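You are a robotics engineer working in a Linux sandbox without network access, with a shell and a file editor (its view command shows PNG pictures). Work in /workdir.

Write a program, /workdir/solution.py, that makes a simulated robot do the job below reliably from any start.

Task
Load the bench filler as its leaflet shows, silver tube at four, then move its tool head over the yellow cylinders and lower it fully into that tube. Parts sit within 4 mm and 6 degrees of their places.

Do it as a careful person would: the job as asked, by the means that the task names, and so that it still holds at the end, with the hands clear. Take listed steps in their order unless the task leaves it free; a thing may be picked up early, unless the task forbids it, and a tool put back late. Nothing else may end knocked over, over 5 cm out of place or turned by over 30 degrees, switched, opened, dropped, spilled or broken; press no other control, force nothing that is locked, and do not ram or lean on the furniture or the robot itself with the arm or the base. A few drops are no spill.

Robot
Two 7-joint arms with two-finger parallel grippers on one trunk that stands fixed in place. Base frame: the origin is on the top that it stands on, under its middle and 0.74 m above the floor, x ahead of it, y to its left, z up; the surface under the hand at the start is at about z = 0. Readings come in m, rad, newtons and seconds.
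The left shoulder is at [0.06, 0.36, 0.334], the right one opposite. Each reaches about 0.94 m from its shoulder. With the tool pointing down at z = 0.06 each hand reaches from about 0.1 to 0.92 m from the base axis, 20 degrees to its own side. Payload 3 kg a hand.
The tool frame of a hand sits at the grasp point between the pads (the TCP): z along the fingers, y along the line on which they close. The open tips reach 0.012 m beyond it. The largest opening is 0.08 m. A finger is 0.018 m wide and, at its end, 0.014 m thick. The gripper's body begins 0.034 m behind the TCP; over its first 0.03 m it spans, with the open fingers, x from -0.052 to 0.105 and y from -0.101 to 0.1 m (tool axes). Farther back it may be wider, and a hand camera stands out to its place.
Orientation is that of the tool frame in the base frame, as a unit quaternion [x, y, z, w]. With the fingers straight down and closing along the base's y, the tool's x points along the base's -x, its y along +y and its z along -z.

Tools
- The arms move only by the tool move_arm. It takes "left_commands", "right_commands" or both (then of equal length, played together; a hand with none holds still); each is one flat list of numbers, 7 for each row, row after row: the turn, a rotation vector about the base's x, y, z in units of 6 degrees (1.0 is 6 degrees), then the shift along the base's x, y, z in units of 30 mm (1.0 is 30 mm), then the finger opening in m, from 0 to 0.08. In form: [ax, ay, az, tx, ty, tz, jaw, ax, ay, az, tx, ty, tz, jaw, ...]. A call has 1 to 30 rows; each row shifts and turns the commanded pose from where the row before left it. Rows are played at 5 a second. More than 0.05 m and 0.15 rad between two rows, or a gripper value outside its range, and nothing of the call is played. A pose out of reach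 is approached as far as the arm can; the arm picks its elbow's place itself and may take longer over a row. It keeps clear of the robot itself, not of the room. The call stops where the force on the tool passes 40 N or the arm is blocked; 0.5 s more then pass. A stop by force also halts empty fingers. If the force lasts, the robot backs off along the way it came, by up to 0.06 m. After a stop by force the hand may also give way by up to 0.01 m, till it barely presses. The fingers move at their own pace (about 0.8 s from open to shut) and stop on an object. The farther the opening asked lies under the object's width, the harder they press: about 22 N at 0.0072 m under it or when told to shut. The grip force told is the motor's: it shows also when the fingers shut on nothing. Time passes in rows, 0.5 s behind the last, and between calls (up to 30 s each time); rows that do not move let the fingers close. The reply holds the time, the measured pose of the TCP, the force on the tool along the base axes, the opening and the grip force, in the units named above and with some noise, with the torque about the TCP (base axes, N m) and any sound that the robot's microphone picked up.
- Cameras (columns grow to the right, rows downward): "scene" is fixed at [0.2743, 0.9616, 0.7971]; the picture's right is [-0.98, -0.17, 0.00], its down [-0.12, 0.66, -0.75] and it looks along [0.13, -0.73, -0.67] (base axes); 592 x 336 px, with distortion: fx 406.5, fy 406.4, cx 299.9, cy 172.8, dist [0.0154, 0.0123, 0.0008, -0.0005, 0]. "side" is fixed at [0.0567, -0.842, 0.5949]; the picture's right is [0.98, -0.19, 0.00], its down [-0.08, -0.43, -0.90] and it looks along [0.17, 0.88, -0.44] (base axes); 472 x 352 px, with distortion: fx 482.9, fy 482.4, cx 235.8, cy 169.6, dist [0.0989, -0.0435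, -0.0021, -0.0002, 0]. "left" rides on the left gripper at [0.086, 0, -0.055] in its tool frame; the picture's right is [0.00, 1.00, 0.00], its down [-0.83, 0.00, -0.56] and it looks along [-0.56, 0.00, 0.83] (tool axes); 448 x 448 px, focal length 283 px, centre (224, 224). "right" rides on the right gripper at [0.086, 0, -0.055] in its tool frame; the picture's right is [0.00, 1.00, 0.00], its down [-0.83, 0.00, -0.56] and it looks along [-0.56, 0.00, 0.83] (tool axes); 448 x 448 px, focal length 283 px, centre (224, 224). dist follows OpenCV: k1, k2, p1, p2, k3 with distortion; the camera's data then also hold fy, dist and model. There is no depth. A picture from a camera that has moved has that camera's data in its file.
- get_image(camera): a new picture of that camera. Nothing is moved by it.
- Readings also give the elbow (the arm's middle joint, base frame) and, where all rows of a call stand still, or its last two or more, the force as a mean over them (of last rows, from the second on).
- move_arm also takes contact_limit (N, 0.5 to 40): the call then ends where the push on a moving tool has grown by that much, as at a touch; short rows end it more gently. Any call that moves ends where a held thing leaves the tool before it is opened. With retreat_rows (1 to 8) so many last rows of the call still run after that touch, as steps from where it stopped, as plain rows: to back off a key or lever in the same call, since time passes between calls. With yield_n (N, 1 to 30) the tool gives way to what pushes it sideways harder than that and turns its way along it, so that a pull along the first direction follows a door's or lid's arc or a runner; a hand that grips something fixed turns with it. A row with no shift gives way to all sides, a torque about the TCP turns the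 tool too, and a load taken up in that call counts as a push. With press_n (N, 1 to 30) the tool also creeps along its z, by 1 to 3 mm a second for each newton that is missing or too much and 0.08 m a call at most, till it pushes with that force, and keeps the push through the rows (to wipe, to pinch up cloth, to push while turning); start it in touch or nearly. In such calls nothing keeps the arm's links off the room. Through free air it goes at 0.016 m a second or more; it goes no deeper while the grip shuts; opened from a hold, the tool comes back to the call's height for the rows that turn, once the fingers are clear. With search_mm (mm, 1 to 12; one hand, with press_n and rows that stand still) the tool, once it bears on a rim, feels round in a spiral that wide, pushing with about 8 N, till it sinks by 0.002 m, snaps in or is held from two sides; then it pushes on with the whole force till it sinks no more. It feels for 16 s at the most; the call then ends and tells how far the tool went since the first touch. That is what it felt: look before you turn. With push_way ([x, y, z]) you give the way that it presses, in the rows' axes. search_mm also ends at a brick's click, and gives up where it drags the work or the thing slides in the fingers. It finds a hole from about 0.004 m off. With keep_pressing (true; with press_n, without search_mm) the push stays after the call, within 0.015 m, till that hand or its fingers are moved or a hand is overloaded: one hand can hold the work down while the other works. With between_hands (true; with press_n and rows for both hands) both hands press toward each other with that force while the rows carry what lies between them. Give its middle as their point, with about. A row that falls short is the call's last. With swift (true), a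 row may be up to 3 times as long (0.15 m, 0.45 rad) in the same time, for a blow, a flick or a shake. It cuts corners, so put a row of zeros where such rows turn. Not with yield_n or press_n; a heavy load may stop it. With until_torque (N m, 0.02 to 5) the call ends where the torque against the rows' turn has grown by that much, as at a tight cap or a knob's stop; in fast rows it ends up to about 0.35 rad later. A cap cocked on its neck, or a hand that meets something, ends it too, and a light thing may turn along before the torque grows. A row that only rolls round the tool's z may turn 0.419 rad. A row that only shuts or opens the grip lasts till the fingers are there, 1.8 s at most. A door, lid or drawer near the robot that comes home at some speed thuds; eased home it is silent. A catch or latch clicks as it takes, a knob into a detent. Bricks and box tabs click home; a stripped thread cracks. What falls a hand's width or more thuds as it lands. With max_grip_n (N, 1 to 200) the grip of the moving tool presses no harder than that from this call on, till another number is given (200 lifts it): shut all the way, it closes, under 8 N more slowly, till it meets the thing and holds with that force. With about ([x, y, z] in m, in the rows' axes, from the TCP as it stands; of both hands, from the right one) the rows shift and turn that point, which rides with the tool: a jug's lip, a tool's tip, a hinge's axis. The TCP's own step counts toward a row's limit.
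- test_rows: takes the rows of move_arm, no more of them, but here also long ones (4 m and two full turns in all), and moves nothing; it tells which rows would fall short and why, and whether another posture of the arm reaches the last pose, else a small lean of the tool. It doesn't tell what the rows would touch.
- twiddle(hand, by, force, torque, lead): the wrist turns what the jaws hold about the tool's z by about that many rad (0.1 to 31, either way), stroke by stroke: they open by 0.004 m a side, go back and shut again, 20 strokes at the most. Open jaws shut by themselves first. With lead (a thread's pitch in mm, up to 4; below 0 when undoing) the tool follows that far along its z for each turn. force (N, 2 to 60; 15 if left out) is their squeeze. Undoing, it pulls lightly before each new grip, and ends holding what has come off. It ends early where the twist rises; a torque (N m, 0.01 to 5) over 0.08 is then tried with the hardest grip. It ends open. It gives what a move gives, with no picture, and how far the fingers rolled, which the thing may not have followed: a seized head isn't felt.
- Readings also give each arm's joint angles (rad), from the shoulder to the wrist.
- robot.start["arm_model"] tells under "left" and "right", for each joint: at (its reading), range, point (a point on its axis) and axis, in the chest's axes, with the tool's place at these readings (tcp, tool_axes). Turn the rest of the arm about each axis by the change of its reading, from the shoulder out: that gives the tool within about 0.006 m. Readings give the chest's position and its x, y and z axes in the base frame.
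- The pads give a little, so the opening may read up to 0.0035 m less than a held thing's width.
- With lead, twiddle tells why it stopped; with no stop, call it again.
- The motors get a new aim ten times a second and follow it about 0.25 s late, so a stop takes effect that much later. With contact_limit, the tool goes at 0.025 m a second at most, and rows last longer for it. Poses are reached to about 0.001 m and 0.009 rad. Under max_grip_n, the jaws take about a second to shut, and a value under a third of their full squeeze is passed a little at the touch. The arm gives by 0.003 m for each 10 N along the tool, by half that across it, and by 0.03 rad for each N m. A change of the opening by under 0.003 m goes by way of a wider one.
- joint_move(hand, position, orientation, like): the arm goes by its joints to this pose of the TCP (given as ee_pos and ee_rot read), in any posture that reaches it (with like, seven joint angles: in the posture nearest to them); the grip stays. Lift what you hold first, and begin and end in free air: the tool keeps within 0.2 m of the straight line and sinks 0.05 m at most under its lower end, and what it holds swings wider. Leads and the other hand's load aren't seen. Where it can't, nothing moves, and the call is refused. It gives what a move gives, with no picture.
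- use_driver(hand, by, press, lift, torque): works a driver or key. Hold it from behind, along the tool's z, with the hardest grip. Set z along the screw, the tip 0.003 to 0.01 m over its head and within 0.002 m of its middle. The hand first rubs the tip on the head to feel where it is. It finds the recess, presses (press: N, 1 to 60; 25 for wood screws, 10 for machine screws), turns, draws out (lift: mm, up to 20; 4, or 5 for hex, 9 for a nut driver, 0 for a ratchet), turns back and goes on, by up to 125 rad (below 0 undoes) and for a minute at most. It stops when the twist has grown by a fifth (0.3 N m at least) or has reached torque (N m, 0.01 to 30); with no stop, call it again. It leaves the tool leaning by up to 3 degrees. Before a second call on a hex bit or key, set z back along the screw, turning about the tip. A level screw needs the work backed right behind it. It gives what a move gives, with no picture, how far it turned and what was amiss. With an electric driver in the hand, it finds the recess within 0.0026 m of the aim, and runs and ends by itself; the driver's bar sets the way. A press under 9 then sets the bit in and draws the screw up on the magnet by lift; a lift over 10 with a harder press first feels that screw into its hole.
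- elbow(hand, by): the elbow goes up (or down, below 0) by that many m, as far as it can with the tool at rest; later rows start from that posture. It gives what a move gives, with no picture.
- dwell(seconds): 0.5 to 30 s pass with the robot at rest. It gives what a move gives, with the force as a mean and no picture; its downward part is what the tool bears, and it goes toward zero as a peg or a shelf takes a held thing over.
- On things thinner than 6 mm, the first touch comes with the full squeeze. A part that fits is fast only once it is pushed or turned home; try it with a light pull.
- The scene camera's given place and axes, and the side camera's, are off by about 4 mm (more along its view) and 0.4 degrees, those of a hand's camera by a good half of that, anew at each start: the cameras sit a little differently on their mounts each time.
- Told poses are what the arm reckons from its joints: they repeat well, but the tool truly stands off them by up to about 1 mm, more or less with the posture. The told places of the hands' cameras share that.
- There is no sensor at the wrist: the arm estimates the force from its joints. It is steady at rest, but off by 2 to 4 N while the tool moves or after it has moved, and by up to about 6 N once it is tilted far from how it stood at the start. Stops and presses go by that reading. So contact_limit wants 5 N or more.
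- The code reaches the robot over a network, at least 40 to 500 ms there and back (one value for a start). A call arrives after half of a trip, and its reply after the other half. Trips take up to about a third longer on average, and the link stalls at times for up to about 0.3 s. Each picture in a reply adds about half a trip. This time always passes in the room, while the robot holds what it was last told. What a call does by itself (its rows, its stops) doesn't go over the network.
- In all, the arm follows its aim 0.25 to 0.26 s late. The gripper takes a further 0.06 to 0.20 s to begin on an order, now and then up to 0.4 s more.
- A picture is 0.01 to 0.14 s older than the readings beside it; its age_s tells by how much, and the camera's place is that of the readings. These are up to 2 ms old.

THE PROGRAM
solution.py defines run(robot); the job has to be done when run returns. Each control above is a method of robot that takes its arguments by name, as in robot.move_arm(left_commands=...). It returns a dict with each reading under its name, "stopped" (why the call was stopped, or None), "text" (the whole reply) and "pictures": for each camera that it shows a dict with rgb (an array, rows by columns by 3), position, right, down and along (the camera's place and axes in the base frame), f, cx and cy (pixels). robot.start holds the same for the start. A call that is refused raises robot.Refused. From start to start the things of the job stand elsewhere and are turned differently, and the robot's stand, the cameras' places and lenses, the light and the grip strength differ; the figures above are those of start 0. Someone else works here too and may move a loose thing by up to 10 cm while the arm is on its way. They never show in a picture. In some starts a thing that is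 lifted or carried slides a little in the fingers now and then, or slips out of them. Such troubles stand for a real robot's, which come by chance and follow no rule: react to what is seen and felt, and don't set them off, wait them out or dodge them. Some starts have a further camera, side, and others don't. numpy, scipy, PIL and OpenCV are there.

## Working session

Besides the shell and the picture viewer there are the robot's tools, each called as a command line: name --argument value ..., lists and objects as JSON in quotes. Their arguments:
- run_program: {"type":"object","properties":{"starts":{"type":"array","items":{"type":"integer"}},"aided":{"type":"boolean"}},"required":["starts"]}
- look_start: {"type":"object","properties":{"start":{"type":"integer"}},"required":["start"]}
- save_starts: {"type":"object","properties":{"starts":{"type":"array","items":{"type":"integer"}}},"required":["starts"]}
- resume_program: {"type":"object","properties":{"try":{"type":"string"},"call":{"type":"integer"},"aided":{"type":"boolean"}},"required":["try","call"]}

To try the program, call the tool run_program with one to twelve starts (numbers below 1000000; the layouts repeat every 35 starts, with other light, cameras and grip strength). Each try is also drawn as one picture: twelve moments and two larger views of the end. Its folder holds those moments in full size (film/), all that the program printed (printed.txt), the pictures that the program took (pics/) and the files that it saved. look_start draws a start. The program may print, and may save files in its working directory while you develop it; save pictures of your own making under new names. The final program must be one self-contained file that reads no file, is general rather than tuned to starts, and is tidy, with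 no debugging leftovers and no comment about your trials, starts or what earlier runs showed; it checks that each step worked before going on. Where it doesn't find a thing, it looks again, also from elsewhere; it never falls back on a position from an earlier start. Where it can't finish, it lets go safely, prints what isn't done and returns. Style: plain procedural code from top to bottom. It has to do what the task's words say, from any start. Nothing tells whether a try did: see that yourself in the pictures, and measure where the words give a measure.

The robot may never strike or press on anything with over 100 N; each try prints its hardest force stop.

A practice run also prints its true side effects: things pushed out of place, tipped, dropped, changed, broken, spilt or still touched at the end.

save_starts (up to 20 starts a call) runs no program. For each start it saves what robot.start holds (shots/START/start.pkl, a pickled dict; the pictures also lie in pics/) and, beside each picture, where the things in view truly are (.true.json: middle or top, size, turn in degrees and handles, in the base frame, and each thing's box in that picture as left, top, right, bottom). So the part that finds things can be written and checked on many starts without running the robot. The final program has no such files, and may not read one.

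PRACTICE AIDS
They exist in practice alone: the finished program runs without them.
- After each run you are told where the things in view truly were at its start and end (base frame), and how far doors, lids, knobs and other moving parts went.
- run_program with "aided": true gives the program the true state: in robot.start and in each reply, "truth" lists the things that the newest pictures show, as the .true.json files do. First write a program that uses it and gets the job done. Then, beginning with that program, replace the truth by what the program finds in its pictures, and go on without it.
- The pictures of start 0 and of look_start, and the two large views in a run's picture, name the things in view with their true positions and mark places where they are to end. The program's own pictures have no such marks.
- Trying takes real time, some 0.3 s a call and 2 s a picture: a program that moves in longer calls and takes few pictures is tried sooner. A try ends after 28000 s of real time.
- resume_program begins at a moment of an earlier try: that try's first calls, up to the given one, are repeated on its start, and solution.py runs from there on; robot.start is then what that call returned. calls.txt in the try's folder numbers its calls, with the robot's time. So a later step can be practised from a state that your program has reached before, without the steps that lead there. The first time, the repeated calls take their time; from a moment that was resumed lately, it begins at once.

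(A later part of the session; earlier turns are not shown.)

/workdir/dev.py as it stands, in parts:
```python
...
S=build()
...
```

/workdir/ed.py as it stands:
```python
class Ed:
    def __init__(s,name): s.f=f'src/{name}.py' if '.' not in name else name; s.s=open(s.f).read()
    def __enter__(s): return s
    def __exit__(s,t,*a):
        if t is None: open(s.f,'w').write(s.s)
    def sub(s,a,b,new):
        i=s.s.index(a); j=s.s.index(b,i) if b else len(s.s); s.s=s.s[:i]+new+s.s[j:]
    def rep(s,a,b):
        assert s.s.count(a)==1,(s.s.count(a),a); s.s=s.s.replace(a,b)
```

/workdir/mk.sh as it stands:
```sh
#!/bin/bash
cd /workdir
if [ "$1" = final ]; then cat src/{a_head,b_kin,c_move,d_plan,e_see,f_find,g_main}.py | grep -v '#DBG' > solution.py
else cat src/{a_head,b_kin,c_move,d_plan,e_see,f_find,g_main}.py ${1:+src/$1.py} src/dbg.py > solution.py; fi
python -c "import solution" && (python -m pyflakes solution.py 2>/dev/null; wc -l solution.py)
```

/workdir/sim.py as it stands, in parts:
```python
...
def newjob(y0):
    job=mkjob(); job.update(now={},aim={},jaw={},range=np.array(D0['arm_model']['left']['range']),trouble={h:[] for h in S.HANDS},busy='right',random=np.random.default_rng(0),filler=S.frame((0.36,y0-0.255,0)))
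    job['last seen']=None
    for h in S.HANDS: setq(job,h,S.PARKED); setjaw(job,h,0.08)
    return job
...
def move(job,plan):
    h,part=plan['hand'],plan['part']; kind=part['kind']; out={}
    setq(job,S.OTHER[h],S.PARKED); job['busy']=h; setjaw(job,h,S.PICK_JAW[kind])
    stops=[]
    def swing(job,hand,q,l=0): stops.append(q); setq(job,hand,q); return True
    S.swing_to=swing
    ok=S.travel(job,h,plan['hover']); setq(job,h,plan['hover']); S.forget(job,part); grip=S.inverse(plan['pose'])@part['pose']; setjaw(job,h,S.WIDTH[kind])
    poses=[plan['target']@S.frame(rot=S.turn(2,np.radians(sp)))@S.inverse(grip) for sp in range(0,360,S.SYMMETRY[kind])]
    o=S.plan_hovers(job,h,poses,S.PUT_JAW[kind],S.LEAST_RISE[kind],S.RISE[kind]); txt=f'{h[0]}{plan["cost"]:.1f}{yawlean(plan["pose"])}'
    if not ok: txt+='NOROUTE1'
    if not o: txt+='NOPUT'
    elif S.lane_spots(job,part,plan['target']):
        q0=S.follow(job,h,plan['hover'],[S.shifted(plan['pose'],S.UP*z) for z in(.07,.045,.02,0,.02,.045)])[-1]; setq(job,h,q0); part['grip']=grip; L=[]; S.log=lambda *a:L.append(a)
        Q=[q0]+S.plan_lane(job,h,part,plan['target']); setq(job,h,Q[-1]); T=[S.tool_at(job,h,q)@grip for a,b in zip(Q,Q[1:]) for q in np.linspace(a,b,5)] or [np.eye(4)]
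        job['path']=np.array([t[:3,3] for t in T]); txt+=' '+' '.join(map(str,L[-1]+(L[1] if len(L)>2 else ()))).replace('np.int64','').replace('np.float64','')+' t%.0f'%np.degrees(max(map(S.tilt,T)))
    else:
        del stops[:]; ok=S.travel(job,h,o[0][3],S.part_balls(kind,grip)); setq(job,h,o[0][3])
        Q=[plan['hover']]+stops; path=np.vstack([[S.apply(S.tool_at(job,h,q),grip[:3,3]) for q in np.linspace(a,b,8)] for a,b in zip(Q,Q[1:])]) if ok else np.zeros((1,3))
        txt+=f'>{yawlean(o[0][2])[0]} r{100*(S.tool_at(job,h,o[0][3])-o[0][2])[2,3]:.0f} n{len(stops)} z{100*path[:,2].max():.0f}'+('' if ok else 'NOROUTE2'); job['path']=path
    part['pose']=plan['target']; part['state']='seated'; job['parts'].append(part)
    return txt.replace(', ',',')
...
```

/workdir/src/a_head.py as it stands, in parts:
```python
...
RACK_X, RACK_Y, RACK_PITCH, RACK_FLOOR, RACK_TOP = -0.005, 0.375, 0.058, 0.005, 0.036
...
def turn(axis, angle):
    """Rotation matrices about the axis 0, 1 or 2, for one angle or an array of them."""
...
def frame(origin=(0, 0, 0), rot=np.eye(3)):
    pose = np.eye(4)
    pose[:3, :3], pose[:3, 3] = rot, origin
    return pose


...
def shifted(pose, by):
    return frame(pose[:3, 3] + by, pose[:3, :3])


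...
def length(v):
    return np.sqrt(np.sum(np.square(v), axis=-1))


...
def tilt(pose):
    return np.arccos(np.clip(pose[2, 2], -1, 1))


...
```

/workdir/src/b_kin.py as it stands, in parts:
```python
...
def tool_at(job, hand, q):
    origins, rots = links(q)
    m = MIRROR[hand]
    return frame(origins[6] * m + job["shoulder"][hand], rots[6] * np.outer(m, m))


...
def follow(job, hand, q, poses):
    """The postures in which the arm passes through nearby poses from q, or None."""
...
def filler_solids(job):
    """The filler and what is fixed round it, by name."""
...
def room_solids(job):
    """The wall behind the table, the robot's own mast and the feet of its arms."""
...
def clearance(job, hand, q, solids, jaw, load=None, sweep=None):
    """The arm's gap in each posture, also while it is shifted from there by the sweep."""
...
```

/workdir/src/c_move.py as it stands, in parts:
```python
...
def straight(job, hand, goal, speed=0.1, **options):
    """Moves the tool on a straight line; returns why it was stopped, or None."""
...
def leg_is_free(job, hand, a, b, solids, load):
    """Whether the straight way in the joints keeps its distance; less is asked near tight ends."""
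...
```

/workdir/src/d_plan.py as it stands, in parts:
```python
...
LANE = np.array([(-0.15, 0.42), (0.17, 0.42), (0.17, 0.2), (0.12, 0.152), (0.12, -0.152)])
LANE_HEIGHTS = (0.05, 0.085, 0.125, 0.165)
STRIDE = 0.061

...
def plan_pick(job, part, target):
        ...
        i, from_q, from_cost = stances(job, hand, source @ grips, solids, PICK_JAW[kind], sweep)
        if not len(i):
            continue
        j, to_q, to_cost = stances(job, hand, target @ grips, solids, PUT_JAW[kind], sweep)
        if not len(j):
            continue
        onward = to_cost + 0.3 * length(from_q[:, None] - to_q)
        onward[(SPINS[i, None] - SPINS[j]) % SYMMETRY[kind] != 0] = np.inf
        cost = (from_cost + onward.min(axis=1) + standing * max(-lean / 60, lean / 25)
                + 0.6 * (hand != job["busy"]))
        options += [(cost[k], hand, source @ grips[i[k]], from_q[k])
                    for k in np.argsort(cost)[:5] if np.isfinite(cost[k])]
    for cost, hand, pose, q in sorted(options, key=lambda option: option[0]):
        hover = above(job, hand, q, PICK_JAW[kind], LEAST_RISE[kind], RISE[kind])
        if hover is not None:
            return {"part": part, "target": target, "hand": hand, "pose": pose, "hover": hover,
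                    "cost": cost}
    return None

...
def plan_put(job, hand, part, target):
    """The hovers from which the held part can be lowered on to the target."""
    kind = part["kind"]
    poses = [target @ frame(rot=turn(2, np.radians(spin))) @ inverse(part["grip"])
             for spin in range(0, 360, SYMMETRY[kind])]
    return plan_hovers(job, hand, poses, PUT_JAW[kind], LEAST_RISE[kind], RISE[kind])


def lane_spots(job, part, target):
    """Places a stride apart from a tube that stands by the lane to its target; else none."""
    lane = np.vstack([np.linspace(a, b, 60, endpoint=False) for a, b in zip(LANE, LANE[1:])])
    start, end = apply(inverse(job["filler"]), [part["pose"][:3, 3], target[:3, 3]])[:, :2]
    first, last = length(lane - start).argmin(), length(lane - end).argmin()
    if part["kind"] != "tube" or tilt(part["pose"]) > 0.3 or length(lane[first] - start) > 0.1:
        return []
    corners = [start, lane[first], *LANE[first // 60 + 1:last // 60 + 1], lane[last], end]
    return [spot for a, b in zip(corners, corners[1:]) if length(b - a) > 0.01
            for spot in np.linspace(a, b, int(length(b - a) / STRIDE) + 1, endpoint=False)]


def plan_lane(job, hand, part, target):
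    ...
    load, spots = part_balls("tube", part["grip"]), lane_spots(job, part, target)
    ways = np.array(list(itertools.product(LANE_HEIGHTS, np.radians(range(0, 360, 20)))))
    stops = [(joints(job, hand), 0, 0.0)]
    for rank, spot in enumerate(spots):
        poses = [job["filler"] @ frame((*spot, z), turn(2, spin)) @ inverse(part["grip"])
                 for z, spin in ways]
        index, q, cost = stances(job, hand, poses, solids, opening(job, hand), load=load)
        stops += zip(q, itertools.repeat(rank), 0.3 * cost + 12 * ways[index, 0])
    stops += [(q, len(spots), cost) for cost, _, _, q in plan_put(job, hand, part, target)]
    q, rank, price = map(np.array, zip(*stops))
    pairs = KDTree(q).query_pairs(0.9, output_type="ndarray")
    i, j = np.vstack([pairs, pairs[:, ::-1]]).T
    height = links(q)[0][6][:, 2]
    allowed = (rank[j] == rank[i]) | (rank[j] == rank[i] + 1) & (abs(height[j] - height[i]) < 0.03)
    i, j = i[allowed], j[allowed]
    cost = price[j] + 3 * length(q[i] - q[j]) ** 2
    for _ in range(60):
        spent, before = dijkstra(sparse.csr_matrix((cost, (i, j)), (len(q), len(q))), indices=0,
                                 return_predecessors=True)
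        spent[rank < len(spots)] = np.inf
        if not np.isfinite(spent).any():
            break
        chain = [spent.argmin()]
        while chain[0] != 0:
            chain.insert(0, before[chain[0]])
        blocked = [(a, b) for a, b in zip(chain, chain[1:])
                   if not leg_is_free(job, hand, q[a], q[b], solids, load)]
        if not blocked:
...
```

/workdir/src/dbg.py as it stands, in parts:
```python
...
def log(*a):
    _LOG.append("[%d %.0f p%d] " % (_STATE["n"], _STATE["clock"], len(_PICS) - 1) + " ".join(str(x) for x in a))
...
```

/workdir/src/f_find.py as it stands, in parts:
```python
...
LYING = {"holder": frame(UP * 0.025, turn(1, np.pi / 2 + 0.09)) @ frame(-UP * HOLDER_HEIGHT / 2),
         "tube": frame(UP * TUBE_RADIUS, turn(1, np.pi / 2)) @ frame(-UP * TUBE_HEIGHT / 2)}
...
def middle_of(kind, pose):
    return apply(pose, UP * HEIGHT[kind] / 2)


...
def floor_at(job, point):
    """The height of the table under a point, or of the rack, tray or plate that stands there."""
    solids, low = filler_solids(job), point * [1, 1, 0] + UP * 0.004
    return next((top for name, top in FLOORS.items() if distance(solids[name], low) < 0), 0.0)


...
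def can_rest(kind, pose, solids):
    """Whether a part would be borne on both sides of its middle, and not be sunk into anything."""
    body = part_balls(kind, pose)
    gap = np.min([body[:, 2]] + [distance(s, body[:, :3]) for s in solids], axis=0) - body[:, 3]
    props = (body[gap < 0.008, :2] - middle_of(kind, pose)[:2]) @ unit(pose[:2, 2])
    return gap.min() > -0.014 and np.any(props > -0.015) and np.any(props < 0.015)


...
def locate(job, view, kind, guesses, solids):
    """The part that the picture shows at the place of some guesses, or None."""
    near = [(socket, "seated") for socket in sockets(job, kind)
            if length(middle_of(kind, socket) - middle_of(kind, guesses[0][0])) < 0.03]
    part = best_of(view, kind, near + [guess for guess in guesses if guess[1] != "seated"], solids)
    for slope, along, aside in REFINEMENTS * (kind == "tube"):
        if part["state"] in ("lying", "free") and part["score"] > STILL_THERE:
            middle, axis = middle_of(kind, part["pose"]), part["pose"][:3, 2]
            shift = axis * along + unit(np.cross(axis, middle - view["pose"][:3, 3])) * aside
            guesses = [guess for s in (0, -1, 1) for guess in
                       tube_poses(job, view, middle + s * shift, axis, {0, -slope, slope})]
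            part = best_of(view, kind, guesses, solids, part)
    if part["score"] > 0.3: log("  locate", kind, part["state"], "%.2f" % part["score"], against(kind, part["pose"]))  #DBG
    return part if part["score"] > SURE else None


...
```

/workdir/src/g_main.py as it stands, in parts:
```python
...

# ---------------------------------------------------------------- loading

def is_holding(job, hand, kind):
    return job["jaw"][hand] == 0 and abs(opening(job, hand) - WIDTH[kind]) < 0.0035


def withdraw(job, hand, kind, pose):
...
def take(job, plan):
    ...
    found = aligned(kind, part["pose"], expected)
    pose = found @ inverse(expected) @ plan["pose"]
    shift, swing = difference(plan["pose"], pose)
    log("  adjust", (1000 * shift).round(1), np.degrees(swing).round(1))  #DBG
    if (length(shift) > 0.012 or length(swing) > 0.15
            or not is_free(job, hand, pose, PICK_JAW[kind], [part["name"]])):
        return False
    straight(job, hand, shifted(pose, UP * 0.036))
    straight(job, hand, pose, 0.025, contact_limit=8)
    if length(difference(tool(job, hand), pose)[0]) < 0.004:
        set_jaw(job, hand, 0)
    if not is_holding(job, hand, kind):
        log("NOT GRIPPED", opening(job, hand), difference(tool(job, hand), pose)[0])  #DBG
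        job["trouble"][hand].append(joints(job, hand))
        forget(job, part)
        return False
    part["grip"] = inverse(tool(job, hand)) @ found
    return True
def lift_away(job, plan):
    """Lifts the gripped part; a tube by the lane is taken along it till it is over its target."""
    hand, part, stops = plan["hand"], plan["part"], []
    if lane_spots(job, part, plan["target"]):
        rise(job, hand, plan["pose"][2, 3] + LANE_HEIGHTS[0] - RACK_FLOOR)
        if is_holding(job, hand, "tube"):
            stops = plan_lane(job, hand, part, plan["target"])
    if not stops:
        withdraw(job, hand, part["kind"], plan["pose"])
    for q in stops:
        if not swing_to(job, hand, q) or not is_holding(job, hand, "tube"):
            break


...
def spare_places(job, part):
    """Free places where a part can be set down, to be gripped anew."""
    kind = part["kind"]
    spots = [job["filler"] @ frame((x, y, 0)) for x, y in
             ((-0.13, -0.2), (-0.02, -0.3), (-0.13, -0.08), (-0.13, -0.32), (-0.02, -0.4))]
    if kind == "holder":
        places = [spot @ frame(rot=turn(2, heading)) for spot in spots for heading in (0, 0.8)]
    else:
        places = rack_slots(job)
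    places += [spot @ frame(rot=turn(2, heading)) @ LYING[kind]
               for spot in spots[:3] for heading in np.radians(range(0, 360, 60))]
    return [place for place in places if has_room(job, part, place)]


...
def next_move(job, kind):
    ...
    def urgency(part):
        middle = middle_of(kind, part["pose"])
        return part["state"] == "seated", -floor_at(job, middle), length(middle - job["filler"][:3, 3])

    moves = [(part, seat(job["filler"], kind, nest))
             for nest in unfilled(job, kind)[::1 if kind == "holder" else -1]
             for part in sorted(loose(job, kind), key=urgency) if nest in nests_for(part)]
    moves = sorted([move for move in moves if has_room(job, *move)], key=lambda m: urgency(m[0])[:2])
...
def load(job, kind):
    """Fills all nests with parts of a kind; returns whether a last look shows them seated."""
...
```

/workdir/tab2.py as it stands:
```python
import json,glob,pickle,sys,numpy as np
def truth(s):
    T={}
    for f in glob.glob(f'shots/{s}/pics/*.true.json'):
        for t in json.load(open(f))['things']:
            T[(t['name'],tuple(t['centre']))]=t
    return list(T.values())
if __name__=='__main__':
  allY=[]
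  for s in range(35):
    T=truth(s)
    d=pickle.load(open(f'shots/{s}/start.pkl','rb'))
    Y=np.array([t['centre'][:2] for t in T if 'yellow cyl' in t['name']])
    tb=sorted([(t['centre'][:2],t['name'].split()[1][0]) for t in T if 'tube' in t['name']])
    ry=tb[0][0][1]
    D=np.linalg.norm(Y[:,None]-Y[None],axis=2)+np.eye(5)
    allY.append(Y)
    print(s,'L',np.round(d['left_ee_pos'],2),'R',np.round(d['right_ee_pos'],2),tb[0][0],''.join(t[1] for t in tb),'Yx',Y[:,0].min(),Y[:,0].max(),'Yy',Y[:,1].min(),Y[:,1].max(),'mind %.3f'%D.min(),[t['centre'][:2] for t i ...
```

```bash
cd /workdir; sed -n '/CARRY tube.*0.6[45][0-9]* 0.017/,+60p' runs/020_start12/log.txt | grep -v ' jm \|TEXT\|before' | cut -c1-160 | head -14; echo; grep -B5 'NOT GRIPPED' runs/020_start12/log.txt | cut -c1-160; grep -A9 'CARRY tube.* 1\.0[01][0-9]* *0.017' runs/020_start14/log.txt | grep 'locate\|adjust' | cut -c1-140; grep -h 'NO LANE\|RISE CUT\|NO VIEW' runs/020*/log.txt | cut -d']' -f2 | cut -c1-9 | sort | uniq -c
```

```text
[307 470 p60] CARRY tube 15 left cost 1.52 [0.3592 0.6543 0.017 ] [ 0.01 -0.5  -0.87] to [ 0.3598 -0.0074  0.0283] [-0.95  0.23  0.06  2.37  0.38  0.99 -2.72]
[312 483 p61]   locate tube free 0.54 true [0.359, 0.61, 0.013] err [ 0.3  2.2 -2.4] tilt 86.3/90 yaw 0.0
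[312 483 p61]   adjust [-0.9  2.1  0.5] [3.7 0.1 0.2]
[315 490 p61]   forget tube 15 [0.3593 0.6122 0.0106]
[316 491 p61] put plan cost 1.13 [ 1.28  0.41 -0.14  1.89 -0.55  1.72 -0.54]
[333 511 p62]   held share 0.00 change [0. 0. 0.] [0. 0. 0.] true [0.359, -0.009, 0.184] err [1.1 2.  1.8] tilt 0.1/4 yaw 0.0
[333 511 p62]   target share 0.78 [ 0.5 -0.1 -0. ] [ 0.3602 -0.0075  0.0283]
[337 514 p63]   held share 0.00 change [0. 0. 0.] [0. 0. 0.] true [0.359, -0.009, 0.152] err [1.  2.1 2. ] tilt 0.2/4 yaw 0.0
[337 514 p63]   target share 0.84 [ 0.6 -0.1 -0. ] [ 0.3604 -0.0075  0.0283]
[339 516 p63]   down [ 0.3  0.4 59.1] [1.  2.  3.1]
[342 518 p64]   held share 0.00 change [0. 0. 0.] [0. 0. 0.] true [0.36, -0.009, 0.152] err [0.3 2.2 1.9] tilt 0.1/4 yaw 0.0
[342 518 p64]   target share 0.98 [ 0.5 -0.  -0. ] [ 0.3603 -0.0075  0.0283]
[345 538 p64]   down [-0.9 -0.  56.2] [1.  3.5 7.6]
[348 539 p65]   held share 0.00 change [0. 0. 0.] [0. 0. 0.] true [0.358, -0.01, 0.152] err [ 0.4  2.  -0.5] tilt 0.0/4 yaw 0.0

[582 992 p108]  jm left [0.2397 0.5402 0.3045] qerr 0.004
[583 993 p108]  jm left [0.2398 0.52   0.207 ] qerr 0.016
[586 995 p109]   locate tube seated 0.83 true [0.239, 0.52, 0.063] err [ 0.3  0.2 -0.5] tilt 0.0/0 yaw 0.0
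[586 995 p109]   adjust [-0.6  0.3  0. ] [-0. -0.  0.]
[588 998 p109] TEXT move_arm stopped in row 7 (left hand): the force on the tool changed by as much as was asked; the commanded pose now lies on the row's line,
[588 998 p109] NOT GRIPPED 0.042 [ 0.0002 -0.0003 -0.0117]
[674 1597 p127]   locate tube lying 0.48 true [0.083, 0.977, 0.013] err [-204.9 -435.2    0. ] tilt 90.0/90 yaw 0.0
[674 1597 p127]   locate tube lying 0.49 true [0.083, 0.977, 0.013] err [-206.9 -436.2   -0. ] tilt 90.0/90 yaw 0.0
[674 1597 p127]   locate tube lying 0.40 true [0.36, 0.371, 0.086] err [-485.8  139.2  -73. ] tilt 90.0/0 yaw 0.0
[674 1597 p127]   locate tube lying 0.58 true [0.083, 0.977, 0.013] err [ 179.4 -284.    36. ] tilt 90.0/90 yaw 0.0
[815 2040 p168]   locate tube lying 0.54 true [0.083, 0.977, 0.013] err [-206.4 -428.2   -0. ] tilt 90.0/90 yaw 0.0
[815 2040 p168]   locate tube lying 0.61 true [0.36, 0.371, 0.086] err [-59.3 206.4 -73. ] tilt 90.0/0 yaw 0.0
[815 2040 p168]   locate tube lying 0.49 true [0.36, 0.371, 0.086] err [-484.1  123.7  -73. ] tilt 90.0/0 yaw 0.0
      3  NO VIEW 
```

```bash
cd /workdir; grep '^\[588 .*TEXT' runs/020_start12/log.txt | cut -c180-600; grep 'CARRY tube.*0.2[34][0-9]* 0.5[12]' runs/020_start12/log.txt | cut -c1-190; cat > t28.py <<'EOF'
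from sim import *
P=load('runs/020_start12'); p=P[109]; job=newjob(0.4); q=np.array(p['now']['left_joint angles']); T=S.tool_at(job,'left',q)
tr=S.follow(job,'left',q,[S.shifted(T,-S.UP*z) for z in(.03,.058,.07)])
for n,s in list(S.filler_solids(job).items())+list(enumerate(S.room_solids(job))):
    g=S.clearance(job,'left',tr,[s],.042)
    if g.min()<.025: print(n,g)
print(tr[-1],p['now']['left_contact_force'],P[110]['now']['left_contact_force'])
EOF
python t28.py; grep -A12 'CARRY tube.* 1\.0[01]' runs/020_start14/log.txt | grep -v ' jm ' | cut -c1-150 | head -5
```

```text
e tool got ["stopped in row 7 (left hand): the force on the tool changed by as much as was asked; the commanded pose now lies on the row's line, as far along as the tool got"]
[579 984 p108] CARRY tube 5 left cost 1.10 [0.2398 0.52   0.107 ] [-0.25 -0.43 -0.87] to [0.3601 0.2206 0.0282] [-0.57 -0.45 -0.26  2.83  0.02  1.25  0.26]
[721 1300 p140] CARRY tube 40 left cost 1.37 [0.2396 0.5197 0.107 ] [-0.35 -0.35 -0.87] to [0.3601 0.2206 0.0282] [ 0.13 -0.65 -0.92  2.8  -0.39  1.36  0.44]
[757 1373 p143] CARRY tube 62 left cost 1.31 [0.5971 0.4807 0.017 ] [ 0.  0. -1.] to [0.2396 0.5198 0.005 ] [-0.23  0.35  0.01  2.22 -0.01  0.57 -2.63]
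[784 1424 p147] CARRY tube 62 left cost 1.37 [0.2396 0.5198 0.107 ] [-0.35 -0.35 -0.87] to [0.3601 0.2206 0.0282] [ 0.13 -0.65 -0.92  2.8  -0.39  1.36  0.44]
[-0.4991 -0.1152 -0.3124  2.8771  0.1133  0.889   0.1527] [0.3, -1.5, 0.0] [-0.3, -0.7, 0.4]
[664 1571 p125] CARRY tube 86 left cost 2.31 [0.1193 1.0015 0.017 ] [-0.3  -0.4  -0.87] to [0.36   0.2192 0.0281] [-1.85  0.97  0.66  1.28 -0.71  1.6 
[669 1590 p126]   forget tube 86 [0.0926 0.9659 0.013 ]
[672 1596 p126] look left [0.0926 0.9659 0.03  ] 0.33
[674 1597 p127]   locate tube lying 0.48 true [0.083, 0.977, 0.013] err [-204.9 -435.2    0. ] tilt 90.0/90 yaw 0.0
[674 1597 p127]   locate tube lying 0.49 true [0.083, 0.977, 0.013] err [-206.9 -436.2   -0. ] tilt 90.0/90 yaw 0.0
```

```bash
cd /workdir; cat > p6.py <<'EOF'
from ed import Ed
with Ed('d_plan') as e:
    e.rep('LANE_HEIGHTS = (0.05, 0.085, 0.125, 0.165)\nSTRIDE = 0.061','LANE_HEIGHTS = (0.026, 0.047, 0.08, 0.122, 0.16)\nOUT_OF_RACK, STRIDE = 0.042, 0.077')
    e.rep('''    corners = [start, lane[first], *LANE[first // 60 + 1:last // 60 + 1], lane[last], end]
    return [spot for a, b in zip(corners, corners[1:]) if length(b - a) > 0.01
            for spot in np.linspace(a, b, int(length(b - a) / STRIDE) + 1, endpoint=False)]
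''','''    corners = [start, lane[first], *LANE[first // 60 + 1:last // 60 + 1], lane[last]]
    return [start] + [spot for a, b in zip(corners, corners[1:]) if length(b - a) > 0.01
                      for spot in np.linspace(a, b, int(length(b - a) / STRIDE) + 2)[1:]] + [end]
''')
    e.rep('''    if part["kind"] != "tube" or tilt(part["pose"]) > 0.3 or length(lane[first] - start) > 0.1:
        return []
''','''    if (part["kind"] != "tube" or max(tilt(part["pose"]), tilt(target)) > 0.3
            or length(lane[first] - start) > 0.1 or length(lane[last] - end) > 0.13):
        return []
''')
    e.rep('''    stops += [(q, len(spots), cost) for cost, _, _, q in plan_put(job, hand, part, target)]
''','''    on_the_way = len(stops)
    stops += [(q, rank, cost) for cost, _, _, q in plan_put(job, hand, part, target)]
''')
    e.rep('spent[rank < len(spots)] = np.inf','spent[:on_the_way] = np.inf')
    e.rep('< 0.03)\n','< 0.015)\n')
    e.rep('''        cost = (from_cost + onward.min(axis=1) + standing * max(-lean / 60, lean / 25)
                + 0.6 * (hand != job["busy"]))
''','''        seen_end_on = kind == "tube" and 40 < lean < 75 and tilt(target) < 1
        cost = (from_cost + onward.min(axis=1) + standing * max(-lean / 60, lean / 25)
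                + 1.2 * seen_end_on + 0.6 * (hand != job["busy"]))
''')
with Ed('g_main') as e:
    e.rep('LANE_HEIGHTS[0] - RACK_FLOOR','OUT_OF_RACK')
    e.rep('''    straight(job, hand, pose, 0.025, contact_limit=8)
    if length''','''    if straight(job, hand, pose, 0.025, contact_limit=8):
        straight(job, hand, pose, 0.01, contact_limit=8)
    if length''')
    e.sub('''    kind = part["kind"]
    spots = [job["filler"]''','''    return [place for place in places''','''    spots = sorted([job["filler"] @ frame((x, y, 0)) for x, y in BARE_SPOTS],
                   key=lambda spot: length((spot - part["pose"])[:3, 3]))
    places = [spot @ frame(rot=turn(2, heading))
              for spot in spots for heading in ((0, 0.8) if part["kind"] == "holder" else [0])]
    places += [spot @ frame(rot=turn(2, heading)) @ LYING[part["kind"]]
               for spot in spots[:3] for heading in np.radians(range(0, 360, 60))]
''')
    e.rep('''# ---------------------------------------------------------------- loading
''','''# ---------------------------------------------------------------- loading

BARE_SPOTS = ((-0.13, -0.2), (-0.02, -0.3), (-0.13, -0.08), (-0.13, -0.32), (-0.02, -0.4),
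              (0.22, 0.34))

''')
with Ed('f_find') as e:
    e.rep('''    if part["score"] > 0.3: log("  locate"''','''    middle = middle_of(kind, part["pose"])
    flat = frame((*middle[:2], floor_at(job, middle)),
                 turn(2, np.arctan2(part["pose"][1, 2], part["pose"][0, 2]))) @ LYING[kind]
    if abs(tilt(part["pose"]) - tilt(flat)) < 0.1 and abs(middle - middle_of(kind, flat))[2] < 0.004:
        part.update(pose=flat, state="lying")
    if part["score"] > 0.3: log("  locate"''')
with Ed('sim.py') as e: e.rep('0,.02,.045)','0,.02,.042)')
EOF
python p6.py; ./mk.sh; OMP_NUM_THREADS=1 python t_route.py 6 0 1 2 10 3
```

```text
1999 solution.py
6 y0=0.35 | l2.0(45,-10) NO LANE 59 t0 | l1.2(60,-30) lane 16 tries 27 cost 13.0 t1 | l1.4(120,-30) lane 12 tries 15 cost 12.0 t2 | l0.7(45,-20) lane 11 tries 5 cost 8.6 t1 | l3.3(-135,30) lane 14 tries 13 cost 18.9 t3 25s
0 y0=0.4 | l1.9(-45,0) NO LANE 59 t0 | l2.4(45,-20) NO LANE 59 t0 | l1.3(135,-30) lane 12 tries 14 cost 12.4 t2 | l1.0(90,-30) lane 14 tries 7 cost 13.0 t1 | l1.7(-150,20) lane 11 tries 4 cost 12.5 t1 28s
1 y0=0.45 | l2.3(-45,10) lane 18 tries 28 cost 21.2 t1 | l1.2(60,-30) lane 16 tries 13 cost 12.8 t2 | l1.2(135,-30) lane 13 tries 12 cost 11.8 t1 | l0.7(75,-20) lane 11 tries 3 cost 8.0 t1 | l1.9(-135,20) lane 14 tries 20 cost 16.7 t2 22s
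2 y0=0.45 | l2.0(45,-20) NO LANE 59 t0 | l1.0(45,-30) lane 15 tries 7 cost 11.3 t1 | l1.2(60,-30) lane 15 tries 7 cost 12.3 t2 | l0.7(75,-20) lane 11 tries 3 cost 8.0 t1 | l1.9(-135,20) lane 14 tries 20 cost 16.7 t2 23s
10 y0=0.5 | l2.6(135,-20) lane 16 tries 37 cost 15.5 t2 | l0.9(45,-10) lane 16 tries 5 cost 13.2 t1 | l1.1(120,-20) lane 13 tries 5 cost 11.6 t1 | l0.8(75,-30) lane 13 tries 11 cost 11.7 t1 | l2.0(0,-30) lane 10 tries 1 cost 9.3 t1 21s
3 y0=0.55 | l2.5(135,-20) lane 17 tries 55 cost 15.9 t0 | l1.1(120,-20) lane 14 tries 5 cost 11.8 t1 | l1.1(60,-30) lane 15 tries 12 cost 12.8 t1 | l0.7(75,-20) lane 11 tries 7 cost 9.0 t0 | l2.1(75,-30) lane 13 tries 2 cost 12.8 t1 23s
```

```bash
cd /workdir; cat > p7.py <<'EOF'
from ed import Ed
with Ed('c_move') as e:
    e.rep('def leg_is_free(job, hand, a, b, solids, load):','def leg_is_free(job, hand, a, b, solids, load, margin=0.018):')
    e.rep('np.minimum(wanted - 0.003, 0.018)','np.minimum(wanted - 0.003, margin)')
with Ed('d_plan') as e:
    e.rep('q[a], q[b], solids, load)]','q[a], q[b], solids, load, 0.008)]')
    e.rep('[(-0.15, 0.42), (0.17, 0.42),','[(-0.15, 0.425), (0.17, 0.425),')
EOF
python p7.py; ./mk.sh; OMP_NUM_THREADS=1 python t_route.py 6 0 1 2 10 3
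```

```text
1999 solution.py
6 y0=0.35 | l2.0(45,-10) lane 16 tries 5 cost 13.6 t0 | l1.2(60,-30) lane 16 tries 0 cost 11.2 t0 | l1.4(120,-30) lane 13 tries 0 cost 10.0 t0 | l0.7(45,-20) lane 11 tries 0 cost 7.6 t1 | l3.3(-135,30) lane 13 tries 2 cost 15.4 t2 17s
0 y0=0.4 | l1.9(-45,0) lane 17 tries 1 cost 18.6 t1 | l2.4(45,-20) lane 16 tries 0 cost 15.2 t1 | l1.3(135,-30) lane 13 tries 0 cost 10.6 t1 | l1.0(90,-30) lane 14 tries 0 cost 9.9 t0 | l1.7(-150,20) lane 10 tries 1 cost 9.3 t1 16s
1 y0=0.45 | l2.3(-45,10) lane 17 tries 0 cost 17.6 t1 | l1.2(60,-30) lane 16 tries 0 cost 10.9 t1 | l1.2(135,-30) lane 13 tries 0 cost 9.8 t1 | l0.7(75,-20) lane 11 tries 0 cost 8.0 t1 | l1.9(-135,20) lane 13 tries 0 cost 14.9 t3 16s
2 y0=0.45 | l2.0(45,-20) lane 15 tries 0 cost 10.7 t0 | l1.0(45,-30) lane 15 tries 0 cost 10.2 t1 | l1.2(60,-30) lane 15 tries 0 cost 11.0 t0 | l0.7(75,-20) lane 11 tries 0 cost 8.0 t1 | l1.9(-135,20) lane 13 tries 0 cost 14.9 t3 17s
10 y0=0.5 | l2.6(135,-20) lane 16 tries 0 cost 12.6 t1 | l0.9(45,-10) lane 16 tries 0 cost 11.8 t0 | l1.1(120,-20) lane 13 tries 0 cost 9.7 t0 | l0.8(75,-30) lane 14 tries 1 cost 10.6 t0 | l2.0(0,-30) lane 10 tries 1 cost 8.4 t1 16s
3 y0=0.55 | l2.5(135,-20) lane 16 tries 0 cost 11.9 t0 | l1.1(120,-20) lane 14 tries 0 cost 10.6 t1 | l1.1(60,-30) lane 15 tries 0 cost 11.0 t0 | l0.7(75,-20) lane 11 tries 0 cost 8.1 t1 | l2.1(75,-30) lane 13 tries 0 cost 11.3 t1 16s
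```

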